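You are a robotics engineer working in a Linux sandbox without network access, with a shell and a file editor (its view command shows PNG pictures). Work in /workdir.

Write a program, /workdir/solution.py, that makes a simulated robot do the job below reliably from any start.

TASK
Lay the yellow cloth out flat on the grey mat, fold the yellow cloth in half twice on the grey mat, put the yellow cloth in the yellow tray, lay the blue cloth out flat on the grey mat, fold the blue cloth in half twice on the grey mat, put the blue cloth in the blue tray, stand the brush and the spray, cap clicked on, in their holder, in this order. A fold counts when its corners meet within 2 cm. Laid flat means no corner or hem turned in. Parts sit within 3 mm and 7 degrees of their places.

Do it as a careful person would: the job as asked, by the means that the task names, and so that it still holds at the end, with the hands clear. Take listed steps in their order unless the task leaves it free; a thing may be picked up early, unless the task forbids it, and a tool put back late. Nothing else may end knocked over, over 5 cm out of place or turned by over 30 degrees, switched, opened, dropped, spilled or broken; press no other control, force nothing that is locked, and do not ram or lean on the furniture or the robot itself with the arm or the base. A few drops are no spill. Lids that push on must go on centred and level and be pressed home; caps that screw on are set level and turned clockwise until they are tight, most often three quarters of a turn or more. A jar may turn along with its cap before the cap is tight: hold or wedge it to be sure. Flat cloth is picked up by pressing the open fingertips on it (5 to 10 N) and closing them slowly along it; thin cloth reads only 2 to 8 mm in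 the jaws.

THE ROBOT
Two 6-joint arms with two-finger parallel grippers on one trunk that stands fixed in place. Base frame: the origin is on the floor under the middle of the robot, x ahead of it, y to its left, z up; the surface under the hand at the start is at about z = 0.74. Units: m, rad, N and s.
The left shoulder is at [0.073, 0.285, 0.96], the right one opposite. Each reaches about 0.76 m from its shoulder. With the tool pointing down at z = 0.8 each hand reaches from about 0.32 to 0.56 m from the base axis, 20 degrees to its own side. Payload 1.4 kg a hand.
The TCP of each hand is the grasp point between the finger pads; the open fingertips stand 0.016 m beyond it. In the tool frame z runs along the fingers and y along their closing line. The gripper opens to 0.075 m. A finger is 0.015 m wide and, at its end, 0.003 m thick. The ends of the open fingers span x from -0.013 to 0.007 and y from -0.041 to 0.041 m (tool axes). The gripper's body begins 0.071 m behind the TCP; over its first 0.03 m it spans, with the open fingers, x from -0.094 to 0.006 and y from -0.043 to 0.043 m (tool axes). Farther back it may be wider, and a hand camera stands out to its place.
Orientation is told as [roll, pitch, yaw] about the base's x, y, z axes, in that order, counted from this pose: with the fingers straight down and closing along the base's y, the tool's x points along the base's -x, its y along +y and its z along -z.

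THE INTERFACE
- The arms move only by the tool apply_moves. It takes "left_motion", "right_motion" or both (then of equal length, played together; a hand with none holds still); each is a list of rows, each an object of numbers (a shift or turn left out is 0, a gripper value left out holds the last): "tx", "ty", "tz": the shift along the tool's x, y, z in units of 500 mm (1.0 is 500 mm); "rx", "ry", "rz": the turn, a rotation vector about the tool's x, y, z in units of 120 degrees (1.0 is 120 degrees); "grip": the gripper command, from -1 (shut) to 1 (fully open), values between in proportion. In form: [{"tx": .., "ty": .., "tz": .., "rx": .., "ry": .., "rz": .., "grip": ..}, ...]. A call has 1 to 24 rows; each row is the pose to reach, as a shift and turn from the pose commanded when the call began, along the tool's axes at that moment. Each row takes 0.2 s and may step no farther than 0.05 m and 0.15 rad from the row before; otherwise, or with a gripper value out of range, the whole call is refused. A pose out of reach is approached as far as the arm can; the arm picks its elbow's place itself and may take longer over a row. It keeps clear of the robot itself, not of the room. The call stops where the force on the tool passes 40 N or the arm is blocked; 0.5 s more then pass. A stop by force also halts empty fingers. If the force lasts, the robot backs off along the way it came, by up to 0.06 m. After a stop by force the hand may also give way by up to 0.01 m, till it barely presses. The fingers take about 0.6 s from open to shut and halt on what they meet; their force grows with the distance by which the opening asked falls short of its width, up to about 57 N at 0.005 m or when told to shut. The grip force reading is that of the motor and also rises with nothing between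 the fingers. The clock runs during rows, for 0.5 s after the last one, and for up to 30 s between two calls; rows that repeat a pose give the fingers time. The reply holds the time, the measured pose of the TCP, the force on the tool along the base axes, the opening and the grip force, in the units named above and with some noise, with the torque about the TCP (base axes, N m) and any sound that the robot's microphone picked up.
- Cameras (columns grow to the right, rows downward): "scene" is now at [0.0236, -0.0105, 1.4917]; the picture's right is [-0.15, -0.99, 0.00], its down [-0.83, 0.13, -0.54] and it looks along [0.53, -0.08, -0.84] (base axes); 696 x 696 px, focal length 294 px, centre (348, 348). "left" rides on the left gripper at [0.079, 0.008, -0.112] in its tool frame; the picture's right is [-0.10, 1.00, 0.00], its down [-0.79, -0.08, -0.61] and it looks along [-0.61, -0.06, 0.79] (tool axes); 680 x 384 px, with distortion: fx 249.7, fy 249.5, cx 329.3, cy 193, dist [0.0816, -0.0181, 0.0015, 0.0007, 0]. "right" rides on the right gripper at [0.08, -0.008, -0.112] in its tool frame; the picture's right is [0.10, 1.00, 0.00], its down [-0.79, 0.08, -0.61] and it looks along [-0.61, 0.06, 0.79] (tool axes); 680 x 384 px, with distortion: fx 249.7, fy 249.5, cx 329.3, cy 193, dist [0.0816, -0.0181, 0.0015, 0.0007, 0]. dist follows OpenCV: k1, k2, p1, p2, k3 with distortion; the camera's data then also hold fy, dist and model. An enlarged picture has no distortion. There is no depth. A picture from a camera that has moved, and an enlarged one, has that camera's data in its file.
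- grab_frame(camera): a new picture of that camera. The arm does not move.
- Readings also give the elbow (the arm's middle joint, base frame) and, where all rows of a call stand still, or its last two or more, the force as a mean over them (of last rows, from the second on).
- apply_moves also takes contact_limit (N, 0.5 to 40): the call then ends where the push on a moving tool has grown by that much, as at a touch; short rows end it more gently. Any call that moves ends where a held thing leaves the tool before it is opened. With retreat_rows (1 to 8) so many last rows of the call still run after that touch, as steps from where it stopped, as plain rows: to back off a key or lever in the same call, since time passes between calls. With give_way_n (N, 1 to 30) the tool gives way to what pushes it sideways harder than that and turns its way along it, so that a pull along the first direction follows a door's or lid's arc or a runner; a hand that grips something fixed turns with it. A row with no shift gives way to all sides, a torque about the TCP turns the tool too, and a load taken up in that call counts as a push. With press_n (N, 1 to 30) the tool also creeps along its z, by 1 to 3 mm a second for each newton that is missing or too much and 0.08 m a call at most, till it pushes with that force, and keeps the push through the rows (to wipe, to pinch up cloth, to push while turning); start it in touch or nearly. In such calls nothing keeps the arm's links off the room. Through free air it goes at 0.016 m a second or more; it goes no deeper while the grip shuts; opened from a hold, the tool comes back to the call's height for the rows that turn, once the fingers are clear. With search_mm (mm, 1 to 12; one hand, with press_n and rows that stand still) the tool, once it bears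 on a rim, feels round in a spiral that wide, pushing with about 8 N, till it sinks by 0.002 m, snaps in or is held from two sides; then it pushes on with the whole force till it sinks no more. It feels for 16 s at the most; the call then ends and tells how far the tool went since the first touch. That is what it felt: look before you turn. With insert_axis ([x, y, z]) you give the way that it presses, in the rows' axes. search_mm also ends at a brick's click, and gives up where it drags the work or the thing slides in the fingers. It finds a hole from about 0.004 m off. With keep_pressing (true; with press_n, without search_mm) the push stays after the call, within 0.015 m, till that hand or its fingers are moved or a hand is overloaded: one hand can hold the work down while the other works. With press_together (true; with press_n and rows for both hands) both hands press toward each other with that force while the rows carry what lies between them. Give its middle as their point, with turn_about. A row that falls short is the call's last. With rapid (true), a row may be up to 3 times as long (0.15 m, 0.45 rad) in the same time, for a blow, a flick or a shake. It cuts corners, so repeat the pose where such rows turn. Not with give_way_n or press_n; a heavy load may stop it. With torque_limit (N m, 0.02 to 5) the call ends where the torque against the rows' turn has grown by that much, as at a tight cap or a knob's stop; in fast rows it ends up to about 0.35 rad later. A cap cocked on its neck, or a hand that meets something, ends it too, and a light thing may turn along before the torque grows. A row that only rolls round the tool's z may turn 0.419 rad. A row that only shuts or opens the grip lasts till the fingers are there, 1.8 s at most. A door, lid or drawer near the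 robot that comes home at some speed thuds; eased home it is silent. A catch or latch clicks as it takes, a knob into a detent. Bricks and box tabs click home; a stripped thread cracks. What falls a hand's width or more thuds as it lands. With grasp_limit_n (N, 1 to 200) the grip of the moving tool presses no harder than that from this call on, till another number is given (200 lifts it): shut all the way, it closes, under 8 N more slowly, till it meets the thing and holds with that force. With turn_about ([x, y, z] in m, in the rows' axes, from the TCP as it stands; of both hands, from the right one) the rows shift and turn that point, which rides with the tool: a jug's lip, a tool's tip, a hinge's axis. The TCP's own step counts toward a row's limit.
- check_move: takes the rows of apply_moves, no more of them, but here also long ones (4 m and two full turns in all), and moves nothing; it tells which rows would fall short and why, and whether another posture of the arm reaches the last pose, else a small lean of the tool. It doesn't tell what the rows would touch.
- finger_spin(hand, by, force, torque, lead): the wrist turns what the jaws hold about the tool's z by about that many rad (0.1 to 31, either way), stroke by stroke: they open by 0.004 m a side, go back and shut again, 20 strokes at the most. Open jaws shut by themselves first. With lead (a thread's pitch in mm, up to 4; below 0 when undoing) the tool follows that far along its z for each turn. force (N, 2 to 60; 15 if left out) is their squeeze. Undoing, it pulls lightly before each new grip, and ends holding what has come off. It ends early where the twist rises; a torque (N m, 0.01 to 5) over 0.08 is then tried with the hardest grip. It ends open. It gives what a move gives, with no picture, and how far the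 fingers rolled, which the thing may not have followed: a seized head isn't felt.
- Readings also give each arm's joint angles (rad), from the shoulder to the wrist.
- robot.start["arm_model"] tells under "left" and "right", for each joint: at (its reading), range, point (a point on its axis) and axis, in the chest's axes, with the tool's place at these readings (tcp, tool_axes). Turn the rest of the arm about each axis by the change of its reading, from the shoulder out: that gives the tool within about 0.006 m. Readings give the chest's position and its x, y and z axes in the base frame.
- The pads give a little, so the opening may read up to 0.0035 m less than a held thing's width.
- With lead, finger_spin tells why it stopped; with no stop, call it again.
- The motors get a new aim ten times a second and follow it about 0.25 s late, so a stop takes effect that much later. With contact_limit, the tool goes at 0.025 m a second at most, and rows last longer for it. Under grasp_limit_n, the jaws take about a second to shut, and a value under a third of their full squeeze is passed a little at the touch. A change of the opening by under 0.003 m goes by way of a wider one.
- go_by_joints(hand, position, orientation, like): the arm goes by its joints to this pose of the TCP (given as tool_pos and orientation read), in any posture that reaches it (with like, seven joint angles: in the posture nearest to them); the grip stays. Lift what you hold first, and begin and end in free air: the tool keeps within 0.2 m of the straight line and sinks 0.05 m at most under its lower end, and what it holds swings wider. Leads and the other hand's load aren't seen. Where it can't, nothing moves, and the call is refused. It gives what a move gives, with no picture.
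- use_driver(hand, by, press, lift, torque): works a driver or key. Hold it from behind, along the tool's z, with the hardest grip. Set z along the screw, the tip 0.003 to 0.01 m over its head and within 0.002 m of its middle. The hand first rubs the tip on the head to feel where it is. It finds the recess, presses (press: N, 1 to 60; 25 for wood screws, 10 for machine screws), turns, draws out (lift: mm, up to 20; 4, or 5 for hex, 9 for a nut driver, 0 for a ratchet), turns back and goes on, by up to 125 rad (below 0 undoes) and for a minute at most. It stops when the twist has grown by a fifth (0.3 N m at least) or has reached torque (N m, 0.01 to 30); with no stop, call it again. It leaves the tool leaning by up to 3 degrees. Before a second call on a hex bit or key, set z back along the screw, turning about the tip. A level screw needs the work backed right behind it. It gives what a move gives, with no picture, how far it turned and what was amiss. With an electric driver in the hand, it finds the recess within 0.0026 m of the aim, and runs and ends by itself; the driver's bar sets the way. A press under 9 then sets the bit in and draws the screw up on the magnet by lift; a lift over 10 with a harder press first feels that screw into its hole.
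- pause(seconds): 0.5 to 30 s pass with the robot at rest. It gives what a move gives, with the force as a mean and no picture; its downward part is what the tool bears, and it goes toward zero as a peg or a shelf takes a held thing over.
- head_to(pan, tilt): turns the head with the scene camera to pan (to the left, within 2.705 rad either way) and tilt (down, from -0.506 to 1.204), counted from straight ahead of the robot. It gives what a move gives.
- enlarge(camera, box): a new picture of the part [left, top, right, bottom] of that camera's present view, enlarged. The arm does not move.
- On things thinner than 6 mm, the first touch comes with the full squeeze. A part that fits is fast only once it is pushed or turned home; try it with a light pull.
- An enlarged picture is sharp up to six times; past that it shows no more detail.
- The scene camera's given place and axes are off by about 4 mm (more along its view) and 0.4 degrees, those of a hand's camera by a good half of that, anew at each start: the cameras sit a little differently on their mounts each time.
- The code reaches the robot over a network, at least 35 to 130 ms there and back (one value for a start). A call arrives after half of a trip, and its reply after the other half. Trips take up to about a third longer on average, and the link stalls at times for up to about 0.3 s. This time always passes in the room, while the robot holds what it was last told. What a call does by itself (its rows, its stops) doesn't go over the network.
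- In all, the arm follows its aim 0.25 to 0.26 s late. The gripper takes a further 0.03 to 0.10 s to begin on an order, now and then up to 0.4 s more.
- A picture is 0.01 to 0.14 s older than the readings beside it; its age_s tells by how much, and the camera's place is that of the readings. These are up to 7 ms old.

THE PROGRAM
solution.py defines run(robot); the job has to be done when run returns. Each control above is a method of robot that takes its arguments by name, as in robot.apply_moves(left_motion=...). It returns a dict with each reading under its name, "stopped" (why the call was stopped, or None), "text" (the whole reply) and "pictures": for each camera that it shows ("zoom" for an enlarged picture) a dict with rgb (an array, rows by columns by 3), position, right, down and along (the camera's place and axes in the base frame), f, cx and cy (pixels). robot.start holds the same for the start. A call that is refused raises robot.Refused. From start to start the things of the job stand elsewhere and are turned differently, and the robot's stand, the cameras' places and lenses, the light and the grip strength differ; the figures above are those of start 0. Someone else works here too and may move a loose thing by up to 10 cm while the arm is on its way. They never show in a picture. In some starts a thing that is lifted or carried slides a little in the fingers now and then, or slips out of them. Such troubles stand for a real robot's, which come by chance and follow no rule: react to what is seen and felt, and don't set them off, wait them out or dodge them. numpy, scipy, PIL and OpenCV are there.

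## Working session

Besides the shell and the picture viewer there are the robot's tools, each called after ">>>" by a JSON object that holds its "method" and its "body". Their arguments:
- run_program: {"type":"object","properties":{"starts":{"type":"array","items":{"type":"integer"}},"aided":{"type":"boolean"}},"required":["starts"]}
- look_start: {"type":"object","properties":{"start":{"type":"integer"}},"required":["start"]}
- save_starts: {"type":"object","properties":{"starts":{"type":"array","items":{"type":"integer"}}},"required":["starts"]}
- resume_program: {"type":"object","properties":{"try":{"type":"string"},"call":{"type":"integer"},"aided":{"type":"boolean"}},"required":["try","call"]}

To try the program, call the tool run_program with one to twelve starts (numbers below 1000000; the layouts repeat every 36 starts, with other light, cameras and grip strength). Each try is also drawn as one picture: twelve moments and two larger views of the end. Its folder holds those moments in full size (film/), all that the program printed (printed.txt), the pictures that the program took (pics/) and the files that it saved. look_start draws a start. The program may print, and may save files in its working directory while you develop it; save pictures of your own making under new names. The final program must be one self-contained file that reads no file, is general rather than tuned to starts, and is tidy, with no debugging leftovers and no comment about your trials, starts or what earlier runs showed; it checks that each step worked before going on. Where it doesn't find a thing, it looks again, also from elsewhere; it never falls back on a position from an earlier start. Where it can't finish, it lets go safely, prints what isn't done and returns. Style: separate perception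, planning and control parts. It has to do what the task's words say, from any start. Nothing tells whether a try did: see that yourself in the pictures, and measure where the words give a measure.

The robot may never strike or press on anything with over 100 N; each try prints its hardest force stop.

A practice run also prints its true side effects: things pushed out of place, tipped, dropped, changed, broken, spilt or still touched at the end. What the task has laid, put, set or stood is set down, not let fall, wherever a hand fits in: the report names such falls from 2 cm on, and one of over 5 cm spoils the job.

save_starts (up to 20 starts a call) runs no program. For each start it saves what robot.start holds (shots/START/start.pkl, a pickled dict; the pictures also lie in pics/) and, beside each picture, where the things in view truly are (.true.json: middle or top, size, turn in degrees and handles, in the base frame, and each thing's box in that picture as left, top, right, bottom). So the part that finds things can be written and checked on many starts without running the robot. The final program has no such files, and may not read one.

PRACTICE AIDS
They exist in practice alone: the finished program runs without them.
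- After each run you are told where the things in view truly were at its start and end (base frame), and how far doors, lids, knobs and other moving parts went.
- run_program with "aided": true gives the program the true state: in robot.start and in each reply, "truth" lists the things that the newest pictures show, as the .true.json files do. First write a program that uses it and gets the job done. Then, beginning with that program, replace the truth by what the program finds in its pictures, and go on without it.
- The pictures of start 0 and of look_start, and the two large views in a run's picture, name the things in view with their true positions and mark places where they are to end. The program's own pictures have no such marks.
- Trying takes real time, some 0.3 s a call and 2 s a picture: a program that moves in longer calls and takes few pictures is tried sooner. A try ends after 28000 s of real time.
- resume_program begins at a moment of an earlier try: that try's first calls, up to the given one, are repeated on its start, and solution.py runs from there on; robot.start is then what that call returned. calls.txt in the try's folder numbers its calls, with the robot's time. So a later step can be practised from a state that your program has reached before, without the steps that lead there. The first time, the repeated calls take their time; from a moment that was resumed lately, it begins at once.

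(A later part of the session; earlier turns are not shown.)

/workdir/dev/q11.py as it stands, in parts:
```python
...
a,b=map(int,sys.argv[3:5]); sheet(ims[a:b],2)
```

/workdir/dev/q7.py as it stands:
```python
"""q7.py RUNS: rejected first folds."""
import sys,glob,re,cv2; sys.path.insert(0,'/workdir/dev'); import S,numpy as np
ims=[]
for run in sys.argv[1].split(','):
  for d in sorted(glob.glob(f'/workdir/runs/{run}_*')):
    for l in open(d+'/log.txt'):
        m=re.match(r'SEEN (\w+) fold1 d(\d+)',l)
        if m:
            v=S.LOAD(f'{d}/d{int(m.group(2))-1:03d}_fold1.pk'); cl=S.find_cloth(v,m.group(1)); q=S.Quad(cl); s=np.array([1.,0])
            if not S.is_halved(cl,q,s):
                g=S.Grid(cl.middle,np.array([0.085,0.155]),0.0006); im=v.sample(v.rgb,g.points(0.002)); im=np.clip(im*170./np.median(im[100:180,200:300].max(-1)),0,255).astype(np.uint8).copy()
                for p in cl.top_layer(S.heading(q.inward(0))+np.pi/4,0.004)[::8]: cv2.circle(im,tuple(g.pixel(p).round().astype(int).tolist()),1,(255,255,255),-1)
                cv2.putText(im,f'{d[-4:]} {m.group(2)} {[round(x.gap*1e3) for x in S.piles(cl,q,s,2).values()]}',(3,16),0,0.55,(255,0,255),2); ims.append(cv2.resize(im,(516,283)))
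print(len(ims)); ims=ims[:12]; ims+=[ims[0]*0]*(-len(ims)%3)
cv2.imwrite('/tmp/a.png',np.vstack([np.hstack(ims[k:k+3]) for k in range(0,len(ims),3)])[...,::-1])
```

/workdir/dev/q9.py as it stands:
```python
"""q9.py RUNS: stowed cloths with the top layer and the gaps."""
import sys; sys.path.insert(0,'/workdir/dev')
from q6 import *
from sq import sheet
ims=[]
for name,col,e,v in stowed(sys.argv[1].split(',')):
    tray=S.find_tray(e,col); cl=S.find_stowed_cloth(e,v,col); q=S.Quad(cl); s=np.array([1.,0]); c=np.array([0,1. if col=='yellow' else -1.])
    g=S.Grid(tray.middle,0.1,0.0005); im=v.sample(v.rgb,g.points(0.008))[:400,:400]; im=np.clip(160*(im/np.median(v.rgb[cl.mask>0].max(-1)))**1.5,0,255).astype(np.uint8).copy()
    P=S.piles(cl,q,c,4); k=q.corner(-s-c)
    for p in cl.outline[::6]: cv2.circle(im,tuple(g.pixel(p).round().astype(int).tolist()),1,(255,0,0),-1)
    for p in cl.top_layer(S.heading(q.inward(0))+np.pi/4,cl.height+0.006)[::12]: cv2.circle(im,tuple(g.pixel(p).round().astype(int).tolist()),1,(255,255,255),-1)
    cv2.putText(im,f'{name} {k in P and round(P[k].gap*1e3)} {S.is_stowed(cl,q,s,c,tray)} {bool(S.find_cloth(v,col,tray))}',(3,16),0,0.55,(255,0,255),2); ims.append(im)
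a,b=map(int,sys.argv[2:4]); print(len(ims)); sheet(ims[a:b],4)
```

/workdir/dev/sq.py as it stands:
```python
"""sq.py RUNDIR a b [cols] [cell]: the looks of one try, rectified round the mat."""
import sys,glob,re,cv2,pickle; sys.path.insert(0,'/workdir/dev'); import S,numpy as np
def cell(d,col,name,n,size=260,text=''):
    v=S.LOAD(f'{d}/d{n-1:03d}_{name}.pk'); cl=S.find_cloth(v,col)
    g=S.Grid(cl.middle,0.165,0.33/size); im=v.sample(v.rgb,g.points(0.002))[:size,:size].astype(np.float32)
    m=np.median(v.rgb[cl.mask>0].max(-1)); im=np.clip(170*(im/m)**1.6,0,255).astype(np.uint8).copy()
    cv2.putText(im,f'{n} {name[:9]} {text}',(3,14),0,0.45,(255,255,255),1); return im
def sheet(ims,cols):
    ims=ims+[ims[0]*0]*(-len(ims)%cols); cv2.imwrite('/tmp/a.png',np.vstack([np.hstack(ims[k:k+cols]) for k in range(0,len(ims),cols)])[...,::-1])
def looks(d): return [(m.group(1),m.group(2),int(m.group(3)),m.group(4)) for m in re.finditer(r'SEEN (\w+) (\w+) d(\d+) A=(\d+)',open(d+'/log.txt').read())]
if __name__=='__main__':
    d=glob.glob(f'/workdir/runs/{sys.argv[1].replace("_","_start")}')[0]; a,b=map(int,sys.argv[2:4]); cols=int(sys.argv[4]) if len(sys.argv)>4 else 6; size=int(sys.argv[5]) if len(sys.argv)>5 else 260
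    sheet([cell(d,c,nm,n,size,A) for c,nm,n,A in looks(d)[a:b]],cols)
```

```bash
cd /workdir && time python3 dev/q11.py 084 NO 0 18; python3 -c "
from PIL import Image; print(Image.open('/tmp/a.png').size)"
```

```text
216 49 NO {np.False_: 18, np.True_: 27} [127. 122. 135. 151.] [ 6.  4.  7. 17.] 15
216 67 NO {np.False_: 38, np.True_: 8} [125. 126. 140. 151.] [ 9.  2.  1. 22.] 17
216 115 NO {np.False_: 12, np.True_: 23} [129. 129. 128. 131.] [5. 1. 1. 2.] 3
216 141 NO {np.False_: 35, np.True_: 8} [124. 128. 144. 132.] [2. 1. 5. 9.] 9
217 21 NO {np.True_: 18, np.False_: 10} [127. 127. 132. 131.] [3. 2. 2. 3.] 5
220 31 NO {np.False_: 15, np.True_: 24} [127. 128. 134. 132.] [3. 1. 5. 3.] 6
221 37 NO {np.False_: 21, np.True_: 29} [132. 123. 127. 148.] [12.  1.  1.  1.] 10
224 45 NO {np.True_: 23, np.False_: 18} [129. 130. 130. 136.] [1. 2. 1. 5.] 5
224 63 NO {np.True_: 35, np.False_: 76} [127. 134. 117. 130.] [9. 4. 2. 7.] 6
224 79 NO {np.True_: 29, np.False_: 23} [147. 130. 139. 128.] [5. 3. 3. 2.] 4
224 163 NO {np.True_: 31, np.False_: 39} [131. 139. 128. 141.] [ 2. 24.  1.  5.] 18
228 29 NO {np.False_: 5, np.True_: 22} [144. 127. 127. 131.] [9. 4. 0. 3.] 7
228 63 NO {np.False_: 34, np.True_: 31} [131. 144. 141. 144.] [ 3.  3. 10. 19.] 15
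228 109 NO {np.False_: 16, np.True_: 30} [129. 125. 133. 140.] [ 3.  4.  1. 11.] 9
231 81 NO {np.False_: 7, np.True_: 19} [142. 133. 129. 127.] [5. 3. 2. 2.] 3
231 115 NO {np.False_: 28, np.True_: 19} [142. 133. 141. 127.] [7. 2. 5. 0.] 3
233 45 NO {np.False_: 23, np.True_: 39} [126. 126. 147. 137.] [ 2.  2.  0. 14.] 10
(1900, 1800)
real	0m12.306s
user	0m11.573s
sys	0m1.391s
```

View /tmp/a.png

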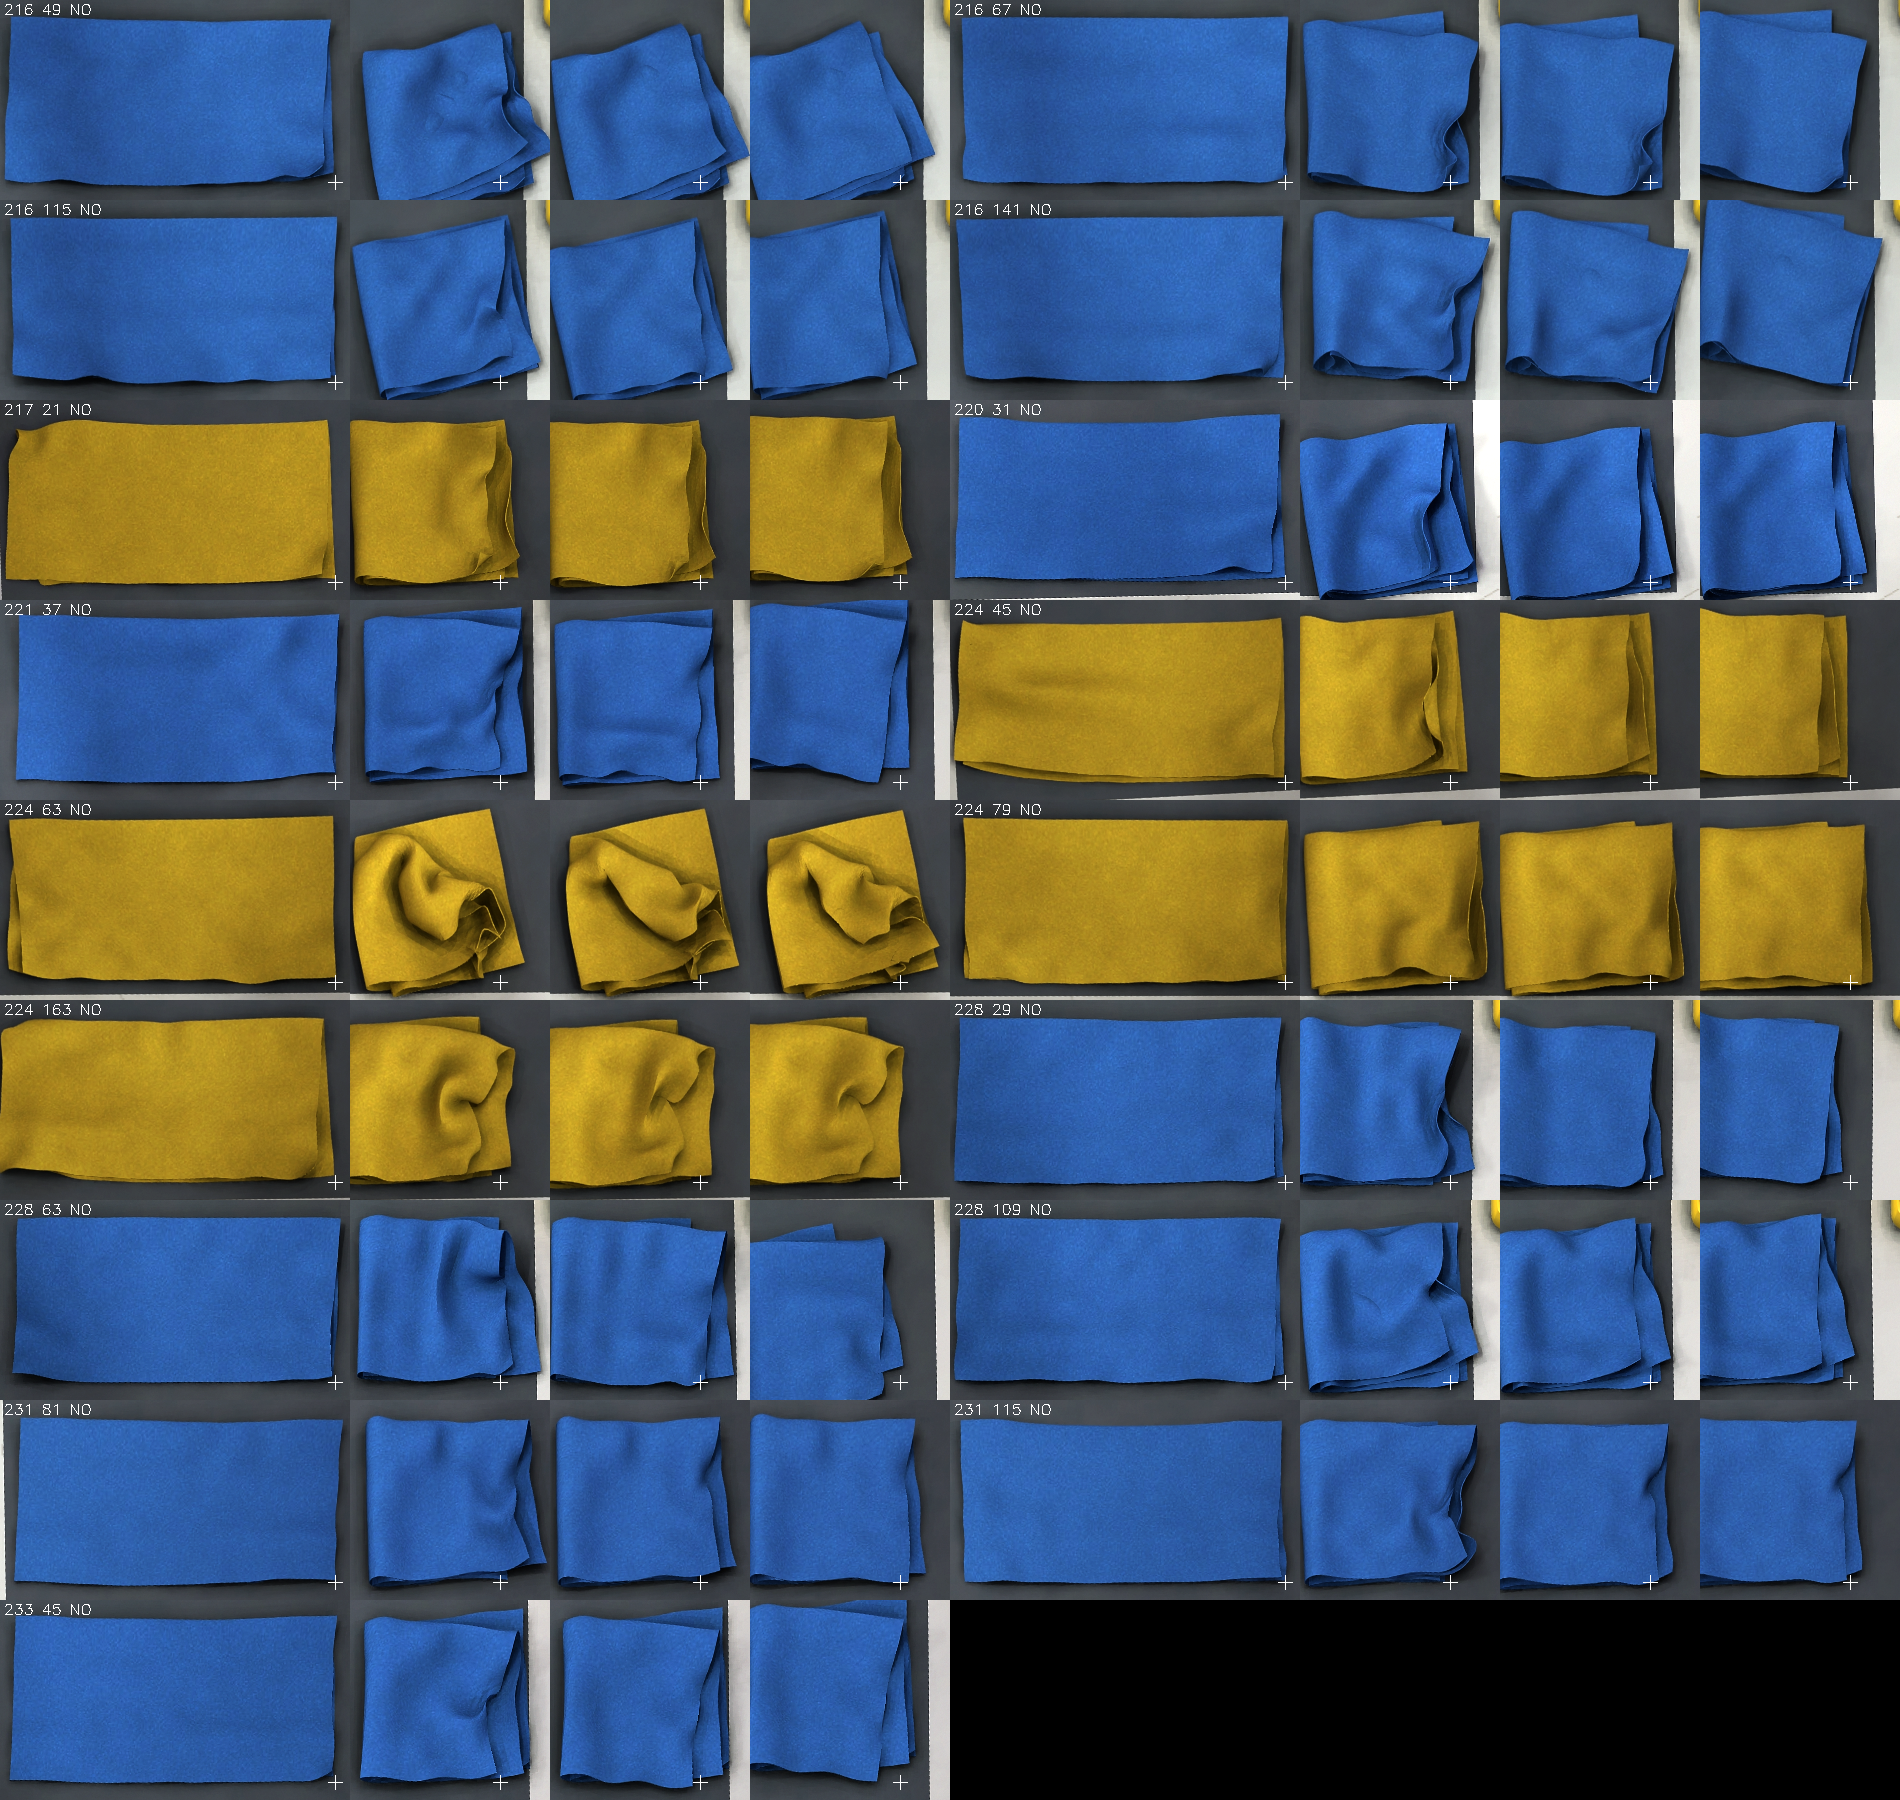

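```bash
cd /workdir && python3 dev/q7.py 084; cp /tmp/a.png /tmp/a1.png; python3 dev/q9.py 084 0 24; cp /tmp/a.png /tmp/a2.png; cat dev/sq.py; grep -n "TRAY\|drag\|SEEN" runs/084_start226/log.txt | sed -n 14,50p | cut -c1-170
```

```text
14
23
"""sq.py RUNDIR a b [cols] [cell]: the looks of one try, rectified round the mat."""
import sys,glob,re,cv2,pickle; sys.path.insert(0,'/workdir/dev'); import S,numpy as np
def cell(d,col,name,n,size=260,text=''):
    v=S.LOAD(f'{d}/d{n-1:03d}_{name}.pk'); cl=S.find_cloth(v,col)
    g=S.Grid(cl.middle,0.165,0.33/size); im=v.sample(v.rgb,g.points(0.002))[:size,:size].astype(np.float32)
    m=np.median(v.rgb[cl.mask>0].max(-1)); im=np.clip(170*(im/m)**1.6,0,255).astype(np.uint8).copy()
    cv2.putText(im,f'{n} {name[:9]} {text}',(3,14),0,0.45,(255,255,255),1); return im
def sheet(ims,cols):
    ims=ims+[ims[0]*0]*(-len(ims)%cols); cv2.imwrite('/tmp/a.png',np.vstack([np.hstack(ims[k:k+cols]) for k in range(0,len(ims),cols)])[...,::-1])
def looks(d): return [(m.group(1),m.group(2),int(m.group(3)),m.group(4)) for m in re.finditer(r'SEEN (\w+) (\w+) d(\d+) A=(\d+)',open(d+'/log.txt').read())]
if __name__=='__main__':
    d=glob.glob(f'/workdir/runs/{sys.argv[1].replace("_","_start")}')[0]; a,b=map(int,sys.argv[2:4]); cols=int(sys.argv[4]) if len(sys.argv)>4 else 6; size=int(sys.argv[5]) if len(sys.argv)>5 else 260
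    sheet([cell(d,c,nm,n,size,A) for c,nm,n,A in looks(d)[a:b]],cols)
74:SEEN yellow over d021 A=172 len [127, 134, 131, 136] cgap [6, 0, 8, 2] hgap 5 tips [0.4, 1.0, 0.4, 0.9] over -44 [#179 t=246.3 real=248]
77:SEEN yellow fold2 d023 A=172 len [127, 134, 131, 136] cgap [6, 0, 8, 2] hgap 2 tips [0.4, 1.0, 0.3, 0.9] over -48 [#189 t=258.0 real=261]
82:SEEN yellow stowed d026 A=169 len [128, 133, 139, 127] cgap [10, 6, 5, 7] hgap 4 tips [0.1, 0.4, 0.9, 0.4] over 175 [#203 t=279.8 real=296]
86:SEEN blue heap d029 A=177 len [91, 115, 181, 192] cgap [12, 6, 3, 23] hgap 20 tips [0.0, 0.0, 0.0, 0.0] over 215 [#206 t=279.8 real=299]
88: drag unhook right [ 0.446 -0.163] [0.427 0.236 0.76 ] 7
94: TRAY blue [0.068 0.01 ] 13.0
95:SEEN blue drag d031 A=88 len [101, 174, 34, 134] cgap [14, 19, 1, 7] hgap 27 tips [0.0, 0.0, 0.0, 0.0] over -44 [#226 t=311.7 real=344]
97: drag unhook left [0.363 0.199] [0.427 0.116 0.76 ] 7
101:SEEN blue drag d033 A=80 len [99, 184, 99, 184] cgap [30, 18, 0, 33] hgap 49 tips [0.0, 0.0, 0.0, 0.0] over -68 [#240 t=331.3 real=384]
108: drag unhook left [0.372 0.163] [0.427 0.116 0.76 ] 7
112: TRAY blue [ 0.058 -0.025] 26.0
113:SEEN blue drag d035 A=94 len [103, 118, 162, 38] cgap [5, 13, 0, 1] hgap 25 tips [0.0, 0.8, 0.0, 0.0] over -40 [#252 t=350.0 real=421]
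116: drag unhook right [0.358 0.114] [0.427 0.196 0.76 ] 7
120: TRAY blue [ 0.064 -0.052] 37.0
121:SEEN blue drag d037 A=123 len [177, 2, 196, 128] cgap [0, 0, 0, 12] hgap 33 tips [0.6, 0.8, 0.8, 0.0] over -21 [#267 t=372.6 real=460]
132:SEEN blue hang d039 A=296 len [218, 202, 243, 237] cgap [19, 74, 0, 3] hgap 96 tips [0.0, 0.0, 0.0, 0.8] over -27 [#289 t=411.6 real=522]
144:SEEN blue skim d041 A=118 len [84, 191, 45, 190] cgap [3, 7, 1, 9] hgap 15 tips [0.8, 0.0, 0.0, 0.3] over -39 [#310 t=445.3 real=567]
146: drag unhook left [0.379 0.199] [0.317 0.036 0.752] 3
154:SEEN blue drag d043 A=214 len [191, 206, 191, 206] cgap [19, 15, 91, 10] hgap 95 tips [0.0, 0.0, 0.0, 0.9] over 0 [#331 t=474.8 real=600]
170:SEEN blue skim d045 A=284 len [241, 168, 281, 295] cgap [4, 23, 1, 54] hgap 71 tips [0.0, 0.0, 0.0, 0.0] over 39 [#360 t=526.1 real=681]
182:SEEN blue skim d047 A=396 len [380, 182, 273, 278] cgap [15, 26, 0, 12] hgap 110 tips [0.9, 0.0, 0.0, 0.9] over 39 [#383 t=560.4 real=730]
194:SEEN blue hang d049 A=355 len [290, 337, 159, 282] cgap [31, 6, 26, 5] hgap 94 tips [0.0, 1.0, 0.0, 0.0] over 39 [#405 t=593.2 real=777]
205:SEEN blue skim d051 A=375 len [356, 166, 278, 280] cgap [7, 24, 0, 20] hgap 102 tips [1.0, 0.0, 0.0, 0.0] over 39 [#426 t=626.0 real=824]
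216:SEEN blue skim d053 A=376 len [372, 146, 286, 287] cgap [10, 24, 1, 22] hgap 100 tips [0.9, 0.0, 0.0, 0.0] over 39 [#448 t=660.0 real=874]
227:SEEN blue skim d055 A=376 len [366, 182, 261, 279] cgap [9, 24, 4, 14] hgap 104 tips [0.9, 0.0, 0.0, 1.0] over 39 [#468 t=692.5 real=922]
238:SEEN blue skim d057 A=385 len [292, 348, 115, 299] cgap [28, 10, 0, 1] hgap 102 tips [0.0, 1.0, 0.0, 0.0] over 39 [#488 t=724.0 real=964]
250:SEEN blue hang d059 A=359 len [292, 339, 139, 270] cgap [27, 14, 2, 1] hgap 97 tips [0.0, 0.9, 0.0, 0.0] over 39 [#509 t=755.5 real=1013]
261:SEEN blue skim d061 A=391 len [361, 144, 281, 292] cgap [12, 5, 2, 25] hgap 105 tips [1.0, 0.0, 0.0, 0.0] over 39 [#530 t=788.7 real=1061]
272:SEEN blue hang d063 A=364 len [288, 338, 144, 296] cgap [28, 7, 22, 1] hgap 96 tips [0.0, 1.0, 0.0, 0.0] over 39 [#551 t=819.4 real=1107]
283:SEEN blue skim d065 A=388 len [286, 352, 170, 264] cgap [21, 10, 4, 7] hgap 109 tips [0.0, 1.0, 0.0, 0.0] over 39 [#571 t=852.0 real=1154]
294:SEEN blue hang d067 A=362 len [283, 343, 164, 276] cgap [23, 7, 24, 1] hgap 98 tips [0.0, 1.0, 0.0, 0.0] over 39 [#592 t=883.0 real=1196]
305:SEEN blue skim d069 A=388 len [286, 342, 162, 262] cgap [20, 11, 1, 11] hgap 108 tips [0.0, 1.0, 0.0, 0.0] over 39 [#613 t=916.0 real=1236]
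318:SEEN blue hang d071 A=349 len [274, 331, 192, 237] cgap [14, 10, 10, 15] hgap 102 tips [1.0, 0.9, 0.0, 0.0] over 39 [#636 t=953.9 real=1283]
330:SEEN blue skim d073 A=395 len [281, 367, 175, 281] cgap [17, 8, 24, 0] hgap 106 tips [0.0, 0.9, 0.0, 0.0] over 39 [#659 t=988.7 real=1330]
342:SEEN blue hang d075 A=355 len [282, 332, 161, 229] cgap [11, 15, 2, 14] hgap 103 tips [1.0, 1.0, 0.0, 0.0] over 39 [#680 t=1020.3 real=1373]
353:SEEN blue skim d077 A=386 len [282, 360, 165, 286] cgap [21, 7, 24, 1] hgap 104 tips [0.0, 0.8, 0.0, 0.0] over 39 [#702 t=1054.4 real=1418]
365:SEEN blue hang d079 A=354 len [256, 345, 220, 220] cgap [8, 3, 27, 13] hgap 102 tips [1.0, 1.0, 0.0, 0.0] over 39 [#723 t=1085.7 real=1461]
```

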